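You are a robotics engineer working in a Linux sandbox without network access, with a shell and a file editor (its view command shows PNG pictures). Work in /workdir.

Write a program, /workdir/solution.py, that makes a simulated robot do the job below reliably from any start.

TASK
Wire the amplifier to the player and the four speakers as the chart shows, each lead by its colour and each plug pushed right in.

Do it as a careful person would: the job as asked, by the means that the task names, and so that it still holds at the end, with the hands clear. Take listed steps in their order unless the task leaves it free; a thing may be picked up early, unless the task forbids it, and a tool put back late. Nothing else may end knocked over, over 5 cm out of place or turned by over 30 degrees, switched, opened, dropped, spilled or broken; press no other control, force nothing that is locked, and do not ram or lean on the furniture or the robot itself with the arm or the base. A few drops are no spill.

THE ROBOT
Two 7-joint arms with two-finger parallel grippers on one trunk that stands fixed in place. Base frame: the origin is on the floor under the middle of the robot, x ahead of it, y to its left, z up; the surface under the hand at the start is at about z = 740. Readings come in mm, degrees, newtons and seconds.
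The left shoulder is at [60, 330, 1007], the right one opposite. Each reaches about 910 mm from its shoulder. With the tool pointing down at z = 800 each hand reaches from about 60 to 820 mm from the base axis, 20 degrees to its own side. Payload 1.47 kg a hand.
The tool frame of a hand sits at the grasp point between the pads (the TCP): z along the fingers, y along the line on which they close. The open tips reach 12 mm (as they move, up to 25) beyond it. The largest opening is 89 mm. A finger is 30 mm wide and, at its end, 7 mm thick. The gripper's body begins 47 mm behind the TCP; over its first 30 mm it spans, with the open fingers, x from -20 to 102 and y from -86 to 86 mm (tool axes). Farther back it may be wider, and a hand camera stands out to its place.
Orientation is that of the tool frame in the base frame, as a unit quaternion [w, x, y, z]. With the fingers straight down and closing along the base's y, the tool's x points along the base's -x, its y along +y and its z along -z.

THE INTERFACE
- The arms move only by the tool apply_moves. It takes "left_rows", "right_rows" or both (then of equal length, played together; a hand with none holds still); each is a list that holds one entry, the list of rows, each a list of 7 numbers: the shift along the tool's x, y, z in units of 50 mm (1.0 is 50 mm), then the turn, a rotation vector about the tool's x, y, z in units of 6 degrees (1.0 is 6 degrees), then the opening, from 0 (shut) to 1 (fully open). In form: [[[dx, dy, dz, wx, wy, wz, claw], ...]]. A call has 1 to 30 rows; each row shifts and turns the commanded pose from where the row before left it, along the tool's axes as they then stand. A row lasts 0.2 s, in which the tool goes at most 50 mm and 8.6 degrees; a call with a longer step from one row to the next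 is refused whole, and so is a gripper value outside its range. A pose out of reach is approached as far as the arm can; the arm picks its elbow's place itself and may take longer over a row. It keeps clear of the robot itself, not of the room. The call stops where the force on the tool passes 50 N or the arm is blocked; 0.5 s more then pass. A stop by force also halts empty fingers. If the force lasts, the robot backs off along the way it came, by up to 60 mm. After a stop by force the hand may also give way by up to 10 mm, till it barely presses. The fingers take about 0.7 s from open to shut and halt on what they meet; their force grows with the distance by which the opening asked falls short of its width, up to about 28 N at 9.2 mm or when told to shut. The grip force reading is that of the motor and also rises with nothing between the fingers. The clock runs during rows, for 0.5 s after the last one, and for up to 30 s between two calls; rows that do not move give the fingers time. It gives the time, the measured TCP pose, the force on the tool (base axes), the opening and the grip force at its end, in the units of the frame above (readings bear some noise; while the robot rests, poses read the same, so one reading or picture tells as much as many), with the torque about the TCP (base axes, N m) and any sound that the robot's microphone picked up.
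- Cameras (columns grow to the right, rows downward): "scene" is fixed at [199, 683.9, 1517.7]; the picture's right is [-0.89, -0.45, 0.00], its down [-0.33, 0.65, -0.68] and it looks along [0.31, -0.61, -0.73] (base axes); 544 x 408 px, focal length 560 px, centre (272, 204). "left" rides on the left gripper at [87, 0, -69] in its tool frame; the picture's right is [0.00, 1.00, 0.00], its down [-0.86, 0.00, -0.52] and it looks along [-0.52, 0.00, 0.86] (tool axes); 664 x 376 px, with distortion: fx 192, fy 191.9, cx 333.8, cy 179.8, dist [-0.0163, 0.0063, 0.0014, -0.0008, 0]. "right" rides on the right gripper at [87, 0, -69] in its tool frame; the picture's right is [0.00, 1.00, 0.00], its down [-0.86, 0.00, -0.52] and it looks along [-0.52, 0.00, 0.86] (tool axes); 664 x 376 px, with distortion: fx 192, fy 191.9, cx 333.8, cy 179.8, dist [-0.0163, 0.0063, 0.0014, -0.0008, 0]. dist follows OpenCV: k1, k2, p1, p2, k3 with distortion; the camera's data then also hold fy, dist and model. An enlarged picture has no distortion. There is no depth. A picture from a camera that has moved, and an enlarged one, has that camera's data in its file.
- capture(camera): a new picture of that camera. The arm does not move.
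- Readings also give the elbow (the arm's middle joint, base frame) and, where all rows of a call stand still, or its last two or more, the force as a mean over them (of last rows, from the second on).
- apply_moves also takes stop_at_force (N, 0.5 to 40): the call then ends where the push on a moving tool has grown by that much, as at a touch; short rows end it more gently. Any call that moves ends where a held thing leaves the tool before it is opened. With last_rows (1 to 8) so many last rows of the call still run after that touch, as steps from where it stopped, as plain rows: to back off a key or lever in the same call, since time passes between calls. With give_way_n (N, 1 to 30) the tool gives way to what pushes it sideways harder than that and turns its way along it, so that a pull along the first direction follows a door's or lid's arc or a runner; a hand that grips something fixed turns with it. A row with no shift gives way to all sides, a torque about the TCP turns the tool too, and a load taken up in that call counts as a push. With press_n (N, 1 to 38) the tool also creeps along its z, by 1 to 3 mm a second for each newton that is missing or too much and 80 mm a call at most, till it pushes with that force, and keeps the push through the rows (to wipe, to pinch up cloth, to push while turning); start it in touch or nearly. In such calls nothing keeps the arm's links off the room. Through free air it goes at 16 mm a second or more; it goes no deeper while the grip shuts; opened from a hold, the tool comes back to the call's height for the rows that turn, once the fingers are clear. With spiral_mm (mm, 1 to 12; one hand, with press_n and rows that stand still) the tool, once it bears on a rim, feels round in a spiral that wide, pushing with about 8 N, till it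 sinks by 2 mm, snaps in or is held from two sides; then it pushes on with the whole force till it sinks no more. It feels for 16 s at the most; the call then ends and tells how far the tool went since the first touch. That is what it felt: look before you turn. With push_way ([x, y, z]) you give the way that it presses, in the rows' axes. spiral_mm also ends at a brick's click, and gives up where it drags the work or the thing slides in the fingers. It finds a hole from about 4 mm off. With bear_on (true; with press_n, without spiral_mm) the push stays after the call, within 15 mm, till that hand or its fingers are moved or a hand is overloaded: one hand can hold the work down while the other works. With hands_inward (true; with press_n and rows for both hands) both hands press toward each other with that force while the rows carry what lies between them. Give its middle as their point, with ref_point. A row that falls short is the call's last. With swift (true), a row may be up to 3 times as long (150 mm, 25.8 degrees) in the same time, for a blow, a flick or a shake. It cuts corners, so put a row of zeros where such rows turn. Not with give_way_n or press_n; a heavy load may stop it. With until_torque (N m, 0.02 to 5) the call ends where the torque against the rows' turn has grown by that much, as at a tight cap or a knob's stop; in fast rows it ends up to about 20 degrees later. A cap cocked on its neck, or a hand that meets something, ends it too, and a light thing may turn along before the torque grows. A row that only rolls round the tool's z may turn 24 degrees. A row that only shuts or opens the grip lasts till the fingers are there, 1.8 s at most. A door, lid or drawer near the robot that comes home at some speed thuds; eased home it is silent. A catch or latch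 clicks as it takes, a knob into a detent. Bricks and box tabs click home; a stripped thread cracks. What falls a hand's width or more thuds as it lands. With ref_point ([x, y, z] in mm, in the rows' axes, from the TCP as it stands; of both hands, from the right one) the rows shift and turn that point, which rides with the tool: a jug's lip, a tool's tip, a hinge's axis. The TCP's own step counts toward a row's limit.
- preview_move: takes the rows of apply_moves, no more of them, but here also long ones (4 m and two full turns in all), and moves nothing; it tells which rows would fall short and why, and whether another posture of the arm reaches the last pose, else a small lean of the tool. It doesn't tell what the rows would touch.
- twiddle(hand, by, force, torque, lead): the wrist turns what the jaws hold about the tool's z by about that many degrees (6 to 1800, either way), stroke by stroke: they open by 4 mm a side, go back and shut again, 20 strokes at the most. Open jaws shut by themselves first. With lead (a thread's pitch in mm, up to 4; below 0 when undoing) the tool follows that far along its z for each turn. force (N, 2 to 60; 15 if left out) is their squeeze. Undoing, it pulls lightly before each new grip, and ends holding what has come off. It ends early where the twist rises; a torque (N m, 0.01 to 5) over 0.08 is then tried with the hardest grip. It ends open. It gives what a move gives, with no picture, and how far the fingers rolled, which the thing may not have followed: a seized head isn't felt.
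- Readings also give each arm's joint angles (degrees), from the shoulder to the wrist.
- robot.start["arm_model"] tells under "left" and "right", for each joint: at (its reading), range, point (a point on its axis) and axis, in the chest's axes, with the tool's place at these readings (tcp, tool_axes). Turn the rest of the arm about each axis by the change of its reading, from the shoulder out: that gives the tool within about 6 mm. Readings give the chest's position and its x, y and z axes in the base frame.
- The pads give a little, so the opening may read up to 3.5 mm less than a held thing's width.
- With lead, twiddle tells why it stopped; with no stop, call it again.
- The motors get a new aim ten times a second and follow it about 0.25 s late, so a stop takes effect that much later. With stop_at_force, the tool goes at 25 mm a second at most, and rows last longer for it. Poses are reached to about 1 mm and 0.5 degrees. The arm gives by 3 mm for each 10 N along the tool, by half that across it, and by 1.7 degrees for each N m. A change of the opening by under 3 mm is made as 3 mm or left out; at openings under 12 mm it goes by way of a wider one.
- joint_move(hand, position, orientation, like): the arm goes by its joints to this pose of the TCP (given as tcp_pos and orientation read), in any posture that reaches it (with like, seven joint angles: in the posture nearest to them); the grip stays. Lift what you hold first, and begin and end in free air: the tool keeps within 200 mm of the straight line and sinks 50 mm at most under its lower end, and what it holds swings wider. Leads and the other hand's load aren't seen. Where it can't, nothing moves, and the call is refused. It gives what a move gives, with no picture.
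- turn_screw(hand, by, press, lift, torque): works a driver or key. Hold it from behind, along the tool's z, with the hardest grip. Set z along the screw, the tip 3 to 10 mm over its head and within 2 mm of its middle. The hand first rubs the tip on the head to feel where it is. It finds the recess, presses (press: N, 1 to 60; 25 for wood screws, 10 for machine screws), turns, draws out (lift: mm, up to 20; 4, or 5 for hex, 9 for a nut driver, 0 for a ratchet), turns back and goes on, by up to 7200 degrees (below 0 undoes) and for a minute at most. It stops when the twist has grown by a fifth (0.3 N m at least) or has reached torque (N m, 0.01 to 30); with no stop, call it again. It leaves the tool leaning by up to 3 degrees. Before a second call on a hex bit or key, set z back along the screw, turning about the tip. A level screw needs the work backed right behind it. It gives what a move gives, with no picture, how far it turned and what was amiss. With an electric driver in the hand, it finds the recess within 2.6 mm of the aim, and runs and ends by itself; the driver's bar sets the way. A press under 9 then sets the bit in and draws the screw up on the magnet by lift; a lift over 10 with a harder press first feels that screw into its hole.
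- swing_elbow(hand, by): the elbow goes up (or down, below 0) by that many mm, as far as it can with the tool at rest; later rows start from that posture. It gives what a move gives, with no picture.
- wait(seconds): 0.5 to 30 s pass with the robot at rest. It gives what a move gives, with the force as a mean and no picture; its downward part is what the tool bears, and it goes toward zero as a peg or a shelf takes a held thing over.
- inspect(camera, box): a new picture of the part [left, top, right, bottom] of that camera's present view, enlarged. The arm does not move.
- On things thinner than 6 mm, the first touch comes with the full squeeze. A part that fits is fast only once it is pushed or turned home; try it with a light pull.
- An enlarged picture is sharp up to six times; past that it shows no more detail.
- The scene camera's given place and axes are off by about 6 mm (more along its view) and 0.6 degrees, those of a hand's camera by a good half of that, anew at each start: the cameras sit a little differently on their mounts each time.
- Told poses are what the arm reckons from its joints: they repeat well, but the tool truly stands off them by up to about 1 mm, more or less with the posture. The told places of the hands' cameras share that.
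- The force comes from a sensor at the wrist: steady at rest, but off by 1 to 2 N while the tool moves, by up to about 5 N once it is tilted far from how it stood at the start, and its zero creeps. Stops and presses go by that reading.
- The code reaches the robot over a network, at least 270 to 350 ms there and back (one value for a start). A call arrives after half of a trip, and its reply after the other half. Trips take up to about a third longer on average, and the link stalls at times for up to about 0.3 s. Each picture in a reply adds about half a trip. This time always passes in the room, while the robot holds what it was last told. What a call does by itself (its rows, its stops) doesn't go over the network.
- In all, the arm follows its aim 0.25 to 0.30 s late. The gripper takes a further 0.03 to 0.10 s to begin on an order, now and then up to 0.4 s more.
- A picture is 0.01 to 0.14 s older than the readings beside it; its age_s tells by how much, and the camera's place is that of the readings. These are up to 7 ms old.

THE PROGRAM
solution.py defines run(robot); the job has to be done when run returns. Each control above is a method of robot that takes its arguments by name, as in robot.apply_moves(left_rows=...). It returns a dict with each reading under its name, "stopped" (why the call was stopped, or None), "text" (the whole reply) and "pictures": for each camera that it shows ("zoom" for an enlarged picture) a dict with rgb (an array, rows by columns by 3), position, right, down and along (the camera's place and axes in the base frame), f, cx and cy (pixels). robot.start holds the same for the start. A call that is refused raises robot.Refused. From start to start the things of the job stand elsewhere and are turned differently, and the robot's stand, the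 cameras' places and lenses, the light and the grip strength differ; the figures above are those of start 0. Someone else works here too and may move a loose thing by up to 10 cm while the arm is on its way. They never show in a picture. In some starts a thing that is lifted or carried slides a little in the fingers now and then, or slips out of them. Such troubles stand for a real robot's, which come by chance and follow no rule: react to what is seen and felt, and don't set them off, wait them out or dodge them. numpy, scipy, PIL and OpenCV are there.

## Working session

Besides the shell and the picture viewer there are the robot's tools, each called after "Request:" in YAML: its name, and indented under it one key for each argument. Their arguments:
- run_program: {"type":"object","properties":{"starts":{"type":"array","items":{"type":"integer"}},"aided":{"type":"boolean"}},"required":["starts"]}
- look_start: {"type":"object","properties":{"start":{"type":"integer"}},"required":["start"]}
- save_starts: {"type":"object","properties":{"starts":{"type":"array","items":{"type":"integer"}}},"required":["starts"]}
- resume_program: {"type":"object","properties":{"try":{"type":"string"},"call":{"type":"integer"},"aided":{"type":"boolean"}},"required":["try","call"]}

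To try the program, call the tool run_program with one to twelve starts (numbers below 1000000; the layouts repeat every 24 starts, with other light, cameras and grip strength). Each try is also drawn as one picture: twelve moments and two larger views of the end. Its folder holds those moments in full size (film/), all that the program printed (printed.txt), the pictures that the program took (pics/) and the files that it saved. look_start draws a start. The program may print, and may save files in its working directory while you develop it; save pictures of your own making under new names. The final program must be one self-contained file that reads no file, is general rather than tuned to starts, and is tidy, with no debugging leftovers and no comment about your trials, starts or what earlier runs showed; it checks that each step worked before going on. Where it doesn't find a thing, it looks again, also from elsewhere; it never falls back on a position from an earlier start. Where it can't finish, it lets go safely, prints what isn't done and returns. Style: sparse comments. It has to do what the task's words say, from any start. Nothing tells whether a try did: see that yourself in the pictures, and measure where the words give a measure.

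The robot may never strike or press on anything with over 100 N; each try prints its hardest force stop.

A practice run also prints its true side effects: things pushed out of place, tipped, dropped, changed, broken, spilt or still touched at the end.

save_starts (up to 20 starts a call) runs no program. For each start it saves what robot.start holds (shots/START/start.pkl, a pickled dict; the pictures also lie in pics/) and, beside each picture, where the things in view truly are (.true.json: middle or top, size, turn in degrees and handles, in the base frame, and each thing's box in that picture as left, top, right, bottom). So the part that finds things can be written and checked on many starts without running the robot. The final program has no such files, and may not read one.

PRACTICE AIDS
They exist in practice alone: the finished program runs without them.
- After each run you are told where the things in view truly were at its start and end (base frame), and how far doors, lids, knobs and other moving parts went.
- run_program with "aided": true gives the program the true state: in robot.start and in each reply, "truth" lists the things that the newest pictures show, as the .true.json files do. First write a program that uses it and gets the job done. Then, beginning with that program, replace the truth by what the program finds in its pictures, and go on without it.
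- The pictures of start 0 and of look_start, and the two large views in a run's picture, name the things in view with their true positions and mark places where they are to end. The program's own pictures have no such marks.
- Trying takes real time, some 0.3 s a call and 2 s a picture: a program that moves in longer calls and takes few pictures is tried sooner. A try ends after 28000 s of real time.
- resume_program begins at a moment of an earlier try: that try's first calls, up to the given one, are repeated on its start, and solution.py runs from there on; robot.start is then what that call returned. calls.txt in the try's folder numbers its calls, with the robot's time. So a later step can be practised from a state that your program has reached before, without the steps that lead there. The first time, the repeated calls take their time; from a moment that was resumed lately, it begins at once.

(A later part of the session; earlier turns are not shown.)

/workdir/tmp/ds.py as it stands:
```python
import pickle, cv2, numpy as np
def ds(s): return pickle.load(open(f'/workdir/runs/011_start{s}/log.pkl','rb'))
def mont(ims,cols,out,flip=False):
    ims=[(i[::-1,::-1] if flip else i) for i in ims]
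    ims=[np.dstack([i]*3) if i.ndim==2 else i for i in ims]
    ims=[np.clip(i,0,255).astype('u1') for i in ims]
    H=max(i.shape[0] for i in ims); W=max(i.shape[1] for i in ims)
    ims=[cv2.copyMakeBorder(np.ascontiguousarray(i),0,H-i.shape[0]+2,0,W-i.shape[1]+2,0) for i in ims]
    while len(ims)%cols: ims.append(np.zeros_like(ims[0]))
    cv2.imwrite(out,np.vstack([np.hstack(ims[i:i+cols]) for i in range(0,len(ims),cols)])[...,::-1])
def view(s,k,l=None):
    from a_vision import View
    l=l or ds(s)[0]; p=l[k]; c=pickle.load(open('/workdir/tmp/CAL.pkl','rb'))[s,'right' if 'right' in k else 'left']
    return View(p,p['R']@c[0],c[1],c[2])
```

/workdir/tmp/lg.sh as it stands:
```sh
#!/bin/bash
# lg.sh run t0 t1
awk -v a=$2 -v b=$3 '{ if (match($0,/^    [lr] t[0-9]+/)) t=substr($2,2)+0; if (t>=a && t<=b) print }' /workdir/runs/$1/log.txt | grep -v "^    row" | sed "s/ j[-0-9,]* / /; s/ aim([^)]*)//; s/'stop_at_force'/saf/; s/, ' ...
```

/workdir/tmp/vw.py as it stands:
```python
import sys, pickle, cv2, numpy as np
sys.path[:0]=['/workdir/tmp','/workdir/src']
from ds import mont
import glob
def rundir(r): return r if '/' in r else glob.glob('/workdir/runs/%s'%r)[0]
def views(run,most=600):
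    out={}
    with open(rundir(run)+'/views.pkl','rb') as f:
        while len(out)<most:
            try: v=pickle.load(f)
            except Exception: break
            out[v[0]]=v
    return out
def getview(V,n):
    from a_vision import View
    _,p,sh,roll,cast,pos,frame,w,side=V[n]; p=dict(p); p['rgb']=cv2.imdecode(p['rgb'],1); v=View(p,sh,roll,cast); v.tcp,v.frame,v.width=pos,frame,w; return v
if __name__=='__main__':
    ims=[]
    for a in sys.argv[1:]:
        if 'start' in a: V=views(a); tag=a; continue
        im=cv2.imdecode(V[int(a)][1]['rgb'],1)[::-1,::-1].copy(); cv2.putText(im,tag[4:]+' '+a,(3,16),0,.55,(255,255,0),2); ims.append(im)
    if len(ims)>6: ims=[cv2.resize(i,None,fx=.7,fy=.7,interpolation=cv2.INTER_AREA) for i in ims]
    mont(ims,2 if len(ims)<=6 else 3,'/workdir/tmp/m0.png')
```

View /workdir/runs/027_start115/film.png

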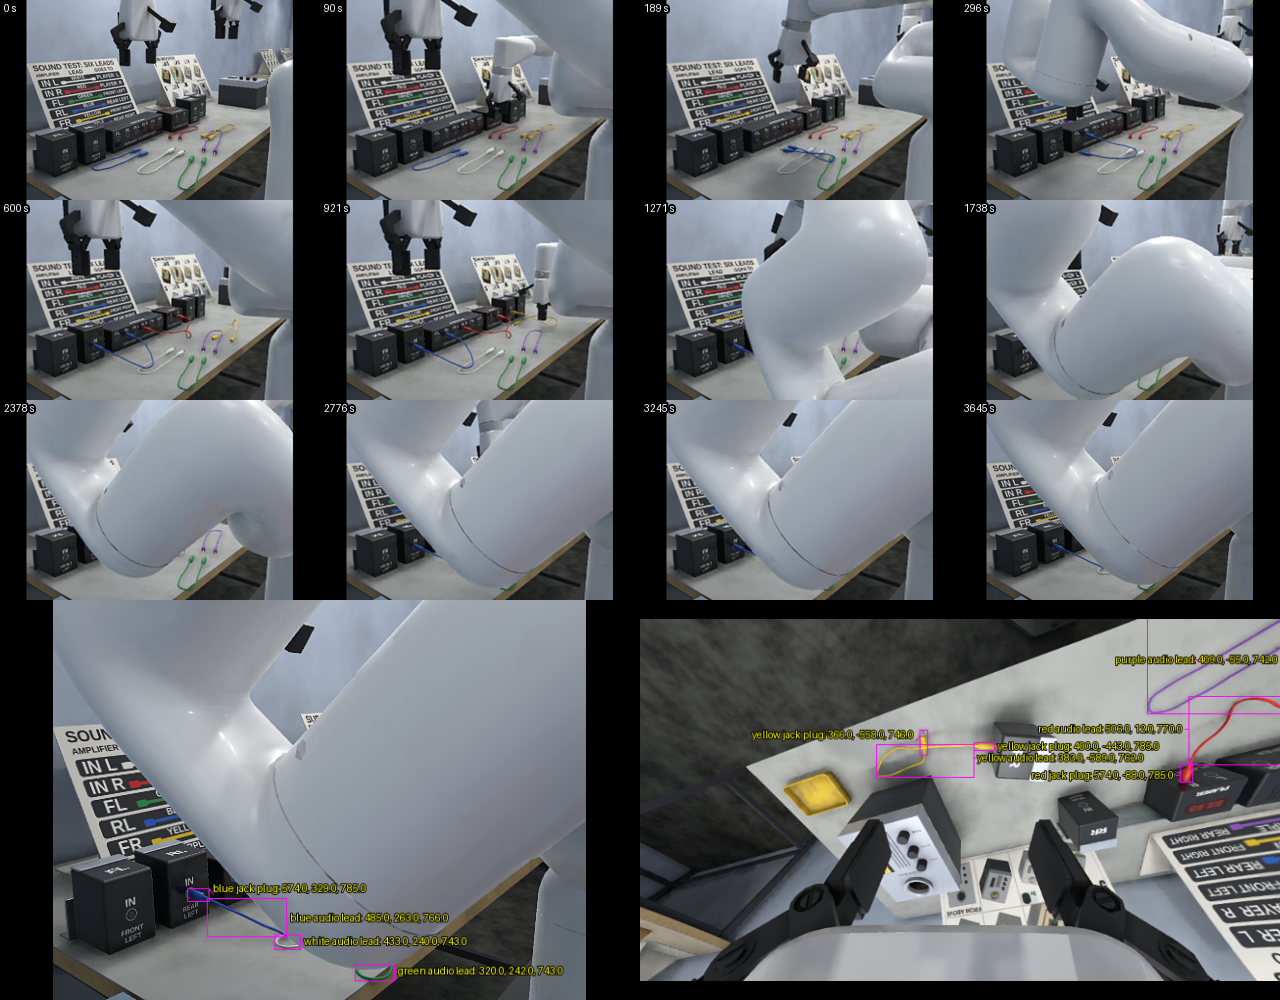

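```bash
cd /workdir && tmp/lg.sh 027_start115 690 985 220 | grep -v '^    row' | head -130
```

```text
    r t693 n18 yaw-285/0/0 at(439.3,17.6,788.5) F(0.60,0.10,-0.10) T(-0.02,0.07,-0.01) w22.4 {saf: 5} 
    r t696 n8 yaw-285/0/0 at(440.3,18.4,766.7) F(0.80,0.30,-0.30) T(-0.05,0.11,-0.01) w22.4 {saf: 4} 
    r t697 n1 yaw-285/0/0 at(440.5,18.5,766.9) F(0.70,0.10,-0.30) T(-0.01,0.09,-0.01) w11.2  
[697] held (-12.1,0.00,20.8) 11.2
    r t701 n14 yaw-285/0/0 at(440.2,19.2,835.6) F(0.70,0.20,-0.60) T(-0.04,0.10,-0.01) w11.2 {saf: 3.5} 
    r t708 n44 yaw-360/0/0 at(497.2,-119.4,835.9) F(0.80,0.30,-0.30) T(-0.05,0.12,-0.01) w11.6 {saf: 3.5} 
    r t711 n44 yaw-360/0/0 at(524.1,-184.2,835.8) F(0.60,0.10,-0.50) T(-0.02,0.10,0.00) w11.2 {saf: 3.5} 
    r t714 n7 yaw-360/0/0 at(531.7,-184.0,806.0) F(0.70,0.30,-0.30) T(-0.05,0.11,-0.01) w11.2 {saf: 3.5} 
    view 72
[713] sight (-0.97,-0.99,0.00) 0.47 slip -0.60 0.84
    r t715 n2 yaw-360/0/0 at(541.2,-185.2,805.6) F(0.70,0.30,-0.30) T(-0.04,0.10,0.00) w11.2  
    r t718 n10 yaw-360/0/0 at(548.2,-184.3,802.1) F(-10.3,0.40,-1.00) T(-0.05,0.25,0.00) w11.2 {'press_n': 10} 
[718] depth 2.69
    r t720 n1 yaw-360/-1/0 at(545.2,-184.9,805.4) F(0.80,0.40,-0.30) T(-0.06,0.12,-0.01) w11.2  
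    r t730 n5 yaw-360/-1/0 at(567.0,-185.8,803.8) F(0.20,-0.10,0.00) T(0.00,0.12,0.00) w11.2 {'press_n': 12, 'spiral_mm': 5} ['the right tool went since the first touch: [18.3, -1.2, 0.1]', 'stopped in row 5 (right hand)
[730] spiral 20.6
    r t733 n9 yaw-360/-3/0 at(569.1,-185.6,801.9) F(-18.9,-0.50,1.20) T(-0.10,0.23,-0.02) w11.2 {'press_n': 20, 'give_way_n': 1.5, 'ref_point': [-12.094912089938916, 0.0, 20.847135147646767]} 
[732] depth 22.8 -3.1
    r t735 n9 yaw-360/-3/0 at(569.7,-185.7,801.2) F(-25.3,-0.40,-0.70) T(-0.09,0.49,0.04) w11.2 {'press_n': 26, 'give_way_n': 1.5, 'ref_point': [-12.094912089938916, 0.0, 20.847135147646767]} 
[735] depth 24.5 -0.34
    r t737 n6 yaw-360/-0/0 at(569.0,-186.7,806.7) F(-1.30,0.00,-0.90) T(-0.05,0.19,0.00) w11.2 {'press_n': 1, 'give_way_n': 1} 
    r t739 n1 yaw-360/2/1 at(569.8,-186.7,807.4) F(-1.00,-1.00,-0.20) T(-0.06,0.14,-0.02) w24.1  
    r t743 n15 yaw-360/2/1 at(568.6,-187.6,879.1) F(0.70,0.30,-0.10) T(-0.05,0.10,-0.01) w24.1 {saf: 2.5} 
    r t745 n1 yaw-360/2/1 at(568.6,-187.5,879.1) F(0.60,0.30,-0.20) T(-0.04,0.08,-0.01) w88.8  
    view 73
[745] gap yellow 13.8 0.65 0.00 ring (1.11,0.74,0.00) 0.44
[745] RESULT yellow (FR,0.00) False None
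!! Setback: the yellow plug did not stay in
    r t748 n9 yaw-360/0/0 at(367.9,-480.3,1036.3) F(0.80,0.40,0.00) T(-0.05,0.11,0.00) w88.8  
    l t752 n10 yaw0/22/0 at(493.0,75.1,1058.4) F(-0.20,-0.10,-1.70) T(0.04,-0.16,0.01) w88.8  
    view 74
    view 75
    l t755 n4 yaw0/0/0 at(419.5,75.4,1058.8) F(0.20,-0.30,-0.70) T(0.07,0.05,0.00) w88.8  
    l t758 n0 yaw0/0/-0 at(360.8,75.1,970.0) F(0.20,0.00,-0.30) T(0.03,0.03,0.00) w88.8 JM 
    l t760 n5 yaw0/0/0 at(556.4,75.6,877.6) F(0.00,-0.40,-0.20) T(0.09,0.00,0.00) w24.1  
    view 76
[759] gap yellow -2.40 0.63 0.00 ring (-0.68,-0.93,0.00) 0.45
[759] RESULT yellow (AMPLIFIER,-63.0) False None
    l t764 n11 yaw18/0/0 at(369.6,479.2,1036.4) F(0.20,0.10,-0.40) T(0.02,0.03,0.00) w24.1  
    r t765 n1 yaw-360/0/0 at(368.4,-480.0,1035.9) F(0.90,0.40,-0.10) T(-0.06,0.13,0.00) w88.8  
    r t771 n0 yaw0/0/0 at(360.0,-184.4,970.1) F(1.00,0.30,0.00) T(-0.05,0.15,0.00) w88.8 JM 
    r t773 n5 yaw-0/0/0 at(556.2,-185.3,876.7) F(0.70,0.10,-0.40) T(-0.03,0.12,0.00) w24.1  
    view 77
[773] gap yellow 15.2 0.69 0.02 ring (-0.17,0.48,0.00) 0.45
[773] RESULT yellow (FR,0.00) False None
    r t776 n9 yaw-18/0/0 at(368.9,-479.1,1037.5) F(0.90,0.40,-0.30) T(-0.04,0.13,0.00) w24.1  
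    l t780 n10 yaw0/22/0 at(494.3,76.3,1059.3) F(-0.10,-0.20,-1.10) T(0.06,-0.12,0.01) w88.4  
    view 78
    view 79
    l t784 n5 yaw0/-10/0 at(451.0,3.2,959.7) F(0.20,0.10,0.10) T(0.02,0.06,0.00) w88.8  
    view 80
[784] search yellow (((318.0,-37.2),136.0,1.03))
    l t786 n2 yaw0/-10/0 at(464.7,87.0,960.0) F(-0.20,-0.50,0.40) T(0.12,0.01,-0.02) w88.8  
    view 81
[786] search yellow (((316.0,-34.2),136.0,1.03))
    l t789 n2 yaw0/-10/0 at(396.1,88.4,960.3) F(0.60,-0.10,0.20) T(0.06,0.10,-0.01) w88.8  
    view 82
[788] search yellow (((317.0,-34.2),136.0,1.02))
    l t792 n6 yaw0/-10/0 at(466.1,318.2,960.7) F(0.30,-0.30,0.10) T(0.08,0.06,-0.01) w88.8  
    view 83
[791] search yellow ()
    l t795 n5 yaw18/0/0 at(369.3,479.8,1038.0) F(-0.10,0.90,0.10) T(-0.08,-0.02,0.00) w88.8  
    r t798 n8 yaw0/-10/0 at(466.6,-143.2,959.2) F(0.90,0.40,-0.10) T(-0.06,0.13,0.01) w88.4  
    view 84
[798] search yellow (((315.0,-32.2),136.0,1.03))
    r t802 n8 yaw-18/0/0 at(371.3,-478.2,1037.3) F(1.00,0.50,-0.20) T(-0.08,0.14,-0.01) w88.8  
    l t804 n4 yaw0/-10/0 at(395.7,337.3,959.2) F(0.10,0.10,-0.10) T(0.03,0.06,0.01) w88.8  
    view 85
[804] search yellow ()
    l t807 n4 yaw18/0/0 at(370.2,480.7,1037.3) F(0.20,0.10,-0.30) T(0.03,0.04,0.00) w88.4  
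    r t810 n8 yaw0/-10/0 at(395.2,-162.4,959.1) F(0.90,0.20,0.00) T(-0.03,0.13,0.00) w88.8  
    view 86
[809] search yellow (((315.0,-32.2),138.0,1.03))
    r t812 n4 yaw0/15/0 at(539.5,-185.0,970.7) F(0.90,0.80,0.30) T(-0.10,0.13,-0.02) w88.8  
    view 87
[812] locate FR (583.9,-182.9,-0.34) 0.95
[812] grip 0.25 right (-224.0,0,12,0,23) (direct) z0.00
    r t815 n3 yaw0/0/0 at(419.7,-185.0,969.6) F(1.00,0.50,0.10) T(-0.07,0.15,0.01) w88.4  
    r t820 n0 yaw-224/-0/0 at(360.8,-84.3,969.8) F(0.90,0.30,-0.20) T(-0.04,0.13,-0.01) w88.8 JM 
    r t821 n4 yaw-224/0/0 at(244.0,-84.6,877.8) F(0.60,0.30,0.20) T(-0.05,0.10,0.00) w29.6  
    view 88
    r t824 n3 yaw-224/0/0 at(268.9,9.9,877.5) F(0.90,0.30,-0.20) T(-0.05,0.14,-0.01) w29.6  
    view 89
[823] measure yellow (318.0,-37.2,746.0) (316.0,-34.2,746.0) ((319.1,-36.0,745.5),134.3,-2.95,0.81)
[823] grip 0.25 right (-225.4,0,12,0,23) (direct) z0.00
    r t827 n2 yaw-225/0/0 at(326.7,-44.2,878.8) F(1.00,0.30,-0.10) T(-0.05,0.14,0.00) w22.8  
    r t832 n18 yaw-225/0/0 at(327.1,-43.5,788.2) F(0.90,0.40,0.20) T(-0.06,0.13,0.00) w22.4 {saf: 5} 
    r t834 n8 yaw-225/0/0 at(326.9,-44.1,766.8) F(0.70,0.30,0.00) T(-0.05,0.10,0.00) w22.4 {saf: 4} 
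    r t836 n1 yaw-225/0/0 at(326.9,-44.1,766.8) F(0.90,0.30,-0.10) T(-0.06,0.13,0.00) w11.2  
[835] held (-11.3,-0.00,20.9) 11.2
    r t840 n14 yaw-225/0/0 at(326.8,-44.0,835.7) F(0.90,0.30,-0.40) T(-0.05,0.13,0.00) w11.2 {saf: 4.5} 
    r t846 n49 yaw-360/0/0 at(447.5,-129.1,835.9) F(0.90,0.50,-0.10) T(-0.07,0.13,0.01) w11.2 {saf: 4.5} 
    r t851 n49 yaw-360/0/0 at(523.7,-183.0,836.1) F(1.00,0.30,-0.10) T(-0.07,0.13,0.00) w11.2 {saf: 4.5} 
    r t853 n7 yaw-360/0/0 at(531.1,-183.0,805.6) F(0.90,0.60,-0.10) T(-0.09,0.12,0.00) w11.2 {saf: 4.5} 
    view 90
[853] sight (-0.30,-1.51,0.00) 0.46 slip -0.20 0.86
    r t855 n3 yaw-360/0/0 at(541.4,-183.7,805.8) F(0.70,0.60,0.00) T(-0.10,0.10,0.00) w11.2  
    r t858 n10 yaw-360/0/0 at(555.5,-184.0,806.3) F(-9.6,0.40,3.5) T(-0.10,0.21,-0.01) w11.2 {'press_n': 10} 
[858] depth 9.9
    r t861 n9 yaw-360/-0/-0 at(560.6,-184.3,806.2) F(-19.7,0.30,0.40) T(-0.09,0.48,0.04) w11.2 {'press_n': 20, 'give_way_n': 1.5, 'ref_point': [-11.303761313191028, -0.0, 20.850657018982762]} ['heard: snap']
[860] depth 14.7 -1.03
    r t863 n6 yaw-360/-1/-0 at(560.2,-184.2,806.1) F(-2.40,0.60,-2.10) T(-0.08,0.31,0.01) w11.2 {'press_n': 1, 'give_way_n': 1} 
    r t864 n1 yaw-360/0/0 at(561.6,-184.5,807.2) F(0.80,0.70,0.20) T(-0.11,0.12,-0.01) w24.1  
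    r t868 n15 yaw-360/0/0 at(560.1,-184.0,879.6) F(0.90,0.70,0.00) T(-0.11,0.14,0.00) w24.1 {saf: 2.5} 
    r t870 n1 yaw-360/0/0 at(560.1,-184.1,879.4) F(1.00,0.60,-0.10) T(-0.09,0.14,-0.01) w88.8  
    view 91
[870] gap yellow -0.20 0.50 1.00 ring (0.72,-0.11,0.00) 0.44
[870] RESULT yellow (FR,0.00) True -0.20
    r t874 n9 yaw-360/0/0 at(369.1,-480.0,1035.3) F(0.90,0.60,0.30) T(-0.09,0.14,0.00) w88.8  
    l t877 n10 yaw0/22/0 at(495.1,74.4,1059.1) F(0.00,0.10,-1.20) T(0.01,-0.11,-0.01) w88.4  
    view 92
    view 93
    l t880 n5 yaw0/-10/0 at(398.6,-37.2,959.0) F(0.40,0.10,0.10) T(0.03,0.07,0.01) w88.8  
    view 94
[880] search yellow ()
    l t883 n4 yaw0/-10/0 at(466.1,88.5,958.9) F(0.50,-0.20,0.00) T(0.07,0.10,0.00) w88.4  
    view 95
[883] search yellow (((543.0,-151.2),80.0,0.99))
    l t886 n4 yaw0/15/0 at(540.3,137.4,970.0) F(-0.30,-0.20,-1.00) T(0.06,-0.12,0.01) w88.8  
    view 96
[885] locate AMPLIFIER (584.7,137.9,0.47) 0.90
[885] grip 5.6 right (-280.0,-14,-22,0,18) () z2.58
    l t889 n9 yaw18/0/0 at(369.6,479.7,1036.4) F(0.20,-0.10,-0.40) T(0.06,0.04,0.00) w88.4  
    r t893 n12 yaw-280/0/0 at(462.8,-118.1,877.4) F(0.90,0.70,0.30) T(-0.11,0.13,0.00) w29.6  
    view 97
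    r t896 n3 yaw-280/0/0 at(554.9,-86.2,878.1) F(0.90,0.90,0.30) T(-0.13,0.13,-0.01) w29.6  
    view 98
[895] measure yellow (543.0,-151.2,746.0) (542.0,-156.2,746.0) ((542.9,-153.5,745.7),81.3,-3.1,0.80)
[895] grip 6.1 right (-277.9,-14,-22,0,18) () z3.12
    r t900 n10 yaw-344/-10/0 at(465.5,-153.9,960.0) F(0.90,0.70,0.30) T(-0.09,0.13,0.01) w88.8  
```

```bash
cd /workdir && tmp/lg.sh 027_start115 899 1000 200 | head -60; grep -m1 'stopped in row 5' runs/027_start115/log.txt | cut -c150-; python tmp/vw.py 027_start115 72 73 98 99 100 101
```

```text
    r t900 n10 yaw-344/-10/0 at(465.5,-153.9,960.0) F(0.90,0.70,0.30) T(-0.09,0.13,0.01) w88.8  
    view 99
[900] stretch 0.80 ((452.8,-216.2,742.0),-174.2,0.00,0.00) 100.0
[900] pull (-0.49,(363.1,-112.2,742.0))
    r t903 n2 yaw-344/0/0 at(420.5,-153.2,959.3) F(0.90,0.90,0.60) T(-0.13,0.14,0.00) w88.8  
    r t907 n0 yaw-174/0/-0 at(360.7,-222.4,970.4) F(1.00,0.90,0.50) T(-0.14,0.15,0.00) w88.8 JM 
    r t909 n3 yaw-174/0/0 at(393.2,-222.1,877.1) F(0.80,0.90,0.30) T(-0.13,0.12,0.00) w30.0  
    view 100
[908] cable ((452.4,-212.2,742.0),-174.2,0.00,0.93)
    r t911 n2 yaw-174/0/0 at(452.3,-212.0,878.2) F(0.80,0.90,0.30) T(-0.14,0.11,0.00) w20.0  
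    r t916 n19 yaw-174/0/0 at(452.9,-212.2,786.9) F(0.80,0.80,0.50) T(-0.12,0.12,0.01) w20.0 {saf: 5} 
    r t918 n8 yaw-174/0/0 at(452.4,-212.3,765.4) F(1.00,0.80,0.80) T(-0.13,0.14,0.01) w20.0 {saf: 4} 
    r t920 n1 yaw-174/0/0 at(452.3,-212.2,765.4) F(0.80,0.90,0.50) T(-0.12,0.11,0.01) w2.3  
    r t921 n5 yaw-174/0/0 at(451.9,-211.8,790.2) F(0.80,0.80,0.40) T(-0.11,0.11,0.00) w2.3 {saf: 3.5} 
    r t928 n27 yaw-174/0/0 at(363.6,-113.0,790.0) F(1.10,0.70,0.40) T(-0.13,0.11,0.00) w2.3 {saf: 3.5} 
    r t930 n6 yaw-174/0/0 at(363.6,-112.9,767.1) F(0.90,1.00,0.70) T(-0.13,0.13,0.00) w2.3 {saf: 3} 
    r t931 n1 yaw-174/0/0 at(363.5,-112.5,767.4) F(0.80,1.00,0.80) T(-0.14,0.12,0.00) w12.3  
    r t936 n23 yaw-174/0/0 at(364.1,-112.7,877.9) F(1.50,0.70,0.10) T(-0.13,0.08,0.01) w12.3 {saf: 2.5} 
    r t938 n1 yaw-174/0/0 at(363.7,-112.3,877.6) F(1.00,0.90,0.40) T(-0.12,0.10,0.02) w88.8  
    r t941 n9 yaw-174/0/0 at(369.7,-480.0,1038.2) F(0.90,1.00,0.40) T(-0.16,0.14,-0.02) w88.8  ['heard: thud']
    l t944 n10 yaw0/22/0 at(494.6,74.9,1060.7) F(0.20,0.50,-0.90) T(-0.04,-0.09,-0.02) w88.8  
    view 101
    view 102
    l t948 n10 yaw18/0/0 at(370.3,480.2,1035.6) F(0.40,0.00,-0.40) T(0.03,0.06,0.01) w88.4  
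    r t949 n1 yaw-174/0/0 at(369.5,-479.1,1038.0) F(0.70,1.00,0.60) T(-0.14,0.11,0.00) w88.8  
    r t953 n0 yaw0/0/-0 at(360.3,-182.9,969.7) F(1.00,1.00,0.70) T(-0.14,0.15,0.00) w88.8 JM 
    r t955 n4 yaw0/15/0 at(538.9,-183.5,969.9) F(0.80,1.10,0.80) T(-0.16,0.15,-0.04) w88.8  
    view 103
[954] locate FR None 0
    r t959 n8 yaw-18/0/0 at(368.9,-479.6,1035.9) F(0.50,0.80,0.90) T(-0.12,0.08,0.00) w88.8  
    l t961 n5 yaw0/22/0 at(409.8,338.9,1029.5) F(-0.20,0.20,-1.70) T(-0.01,-0.15,-0.02) w88.8  
    view 104
[960] survey AMPLIFIER(586.3,137.8,0.63,0.87) RL(582.9,330.2,0.25,0.95) FL(581.2,425.1,0.62,0.91)
    l t966 n6 yaw0/22/0 at(409.6,90.3,1029.6) F(-0.10,0.20,-1.20) T(0.00,-0.13,-0.01) w88.4  
    view 105
[966] survey AMPLIFIER(584.2,138.9,0.37,0.91) PLAYER(585.8,-65.6,0.86,0.86) RL(580.9,328.8,0.60,0.93)
    l t972 n9 yaw18/0/0 at(370.8,479.0,1036.2) F(0.20,0.30,-0.20) T(-0.02,0.03,0.00) w88.8  
    r t976 n8 yaw0/22/0 at(411.0,-160.5,1030.6) F(1.40,1.10,0.90) T(-0.15,0.24,-0.05) w88.8  
    view 106
[975] survey PLAYER(585.7,-64.0,-0.23,0.88) RR(583.5,-275.6,0.06,0.94)
    r t981 n8 yaw-18/0/0 at(368.9,-480.4,1037.1) F(0.80,1.60,1.20) T(-0.23,0.13,-0.01) w88.8  
    l t983 n4 yaw8/22/0 at(470.1,450.6,1069.3) F(0.00,0.30,-1.20) T(-0.01,-0.12,-0.03) w88.8  
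    view 107
[983] survey RL(584.6,329.6,0.43,0.96) FL(583.0,425.0,0.42,0.95)
    l t988 n6 yaw0/22/0 at(469.8,200.0,1070.4) F(0.40,0.20,-1.00) T(-0.01,-0.07,-0.02) w88.4  
    view 108
[987] survey AMPLIFIER(584.8,137.8,0.70,0.94) PLAYER(586.5,-67.0,0.76,0.90) RL(582.0,329.0,0.57,0.96) FL(580.2,424.2,0.51,0.95)
    l t993 n6 yaw0/22/0 at(470.6,-49.8,1069.8) F(0.10,-0.10,-1.10) T(0.02,-0.11,-0.01) w88.8  
    view 109
[993] survey AMPLIFIER(582.5,139.3,0.39,0.93) PLAYER(584.0,-65.2,0.74,0.92) RR(584.1,-275.8,0.38,0.94)
    l t1000 n13 yaw18/0/0 at(369.9,478.6,1037.7) F(0.20,0.20,0.10) T(-0.01,0.03,0.00) w88.8  
': 12, 'push_way': [-1, 0, 0], 'spiral_mm': 5} ['the left tool went since the first touch: [6.6, -0.2, 0.7]', 'stopped in row 5 (left hand): it sank and bears again, or is held from two sides; the commanded pose is now the measured one']
```

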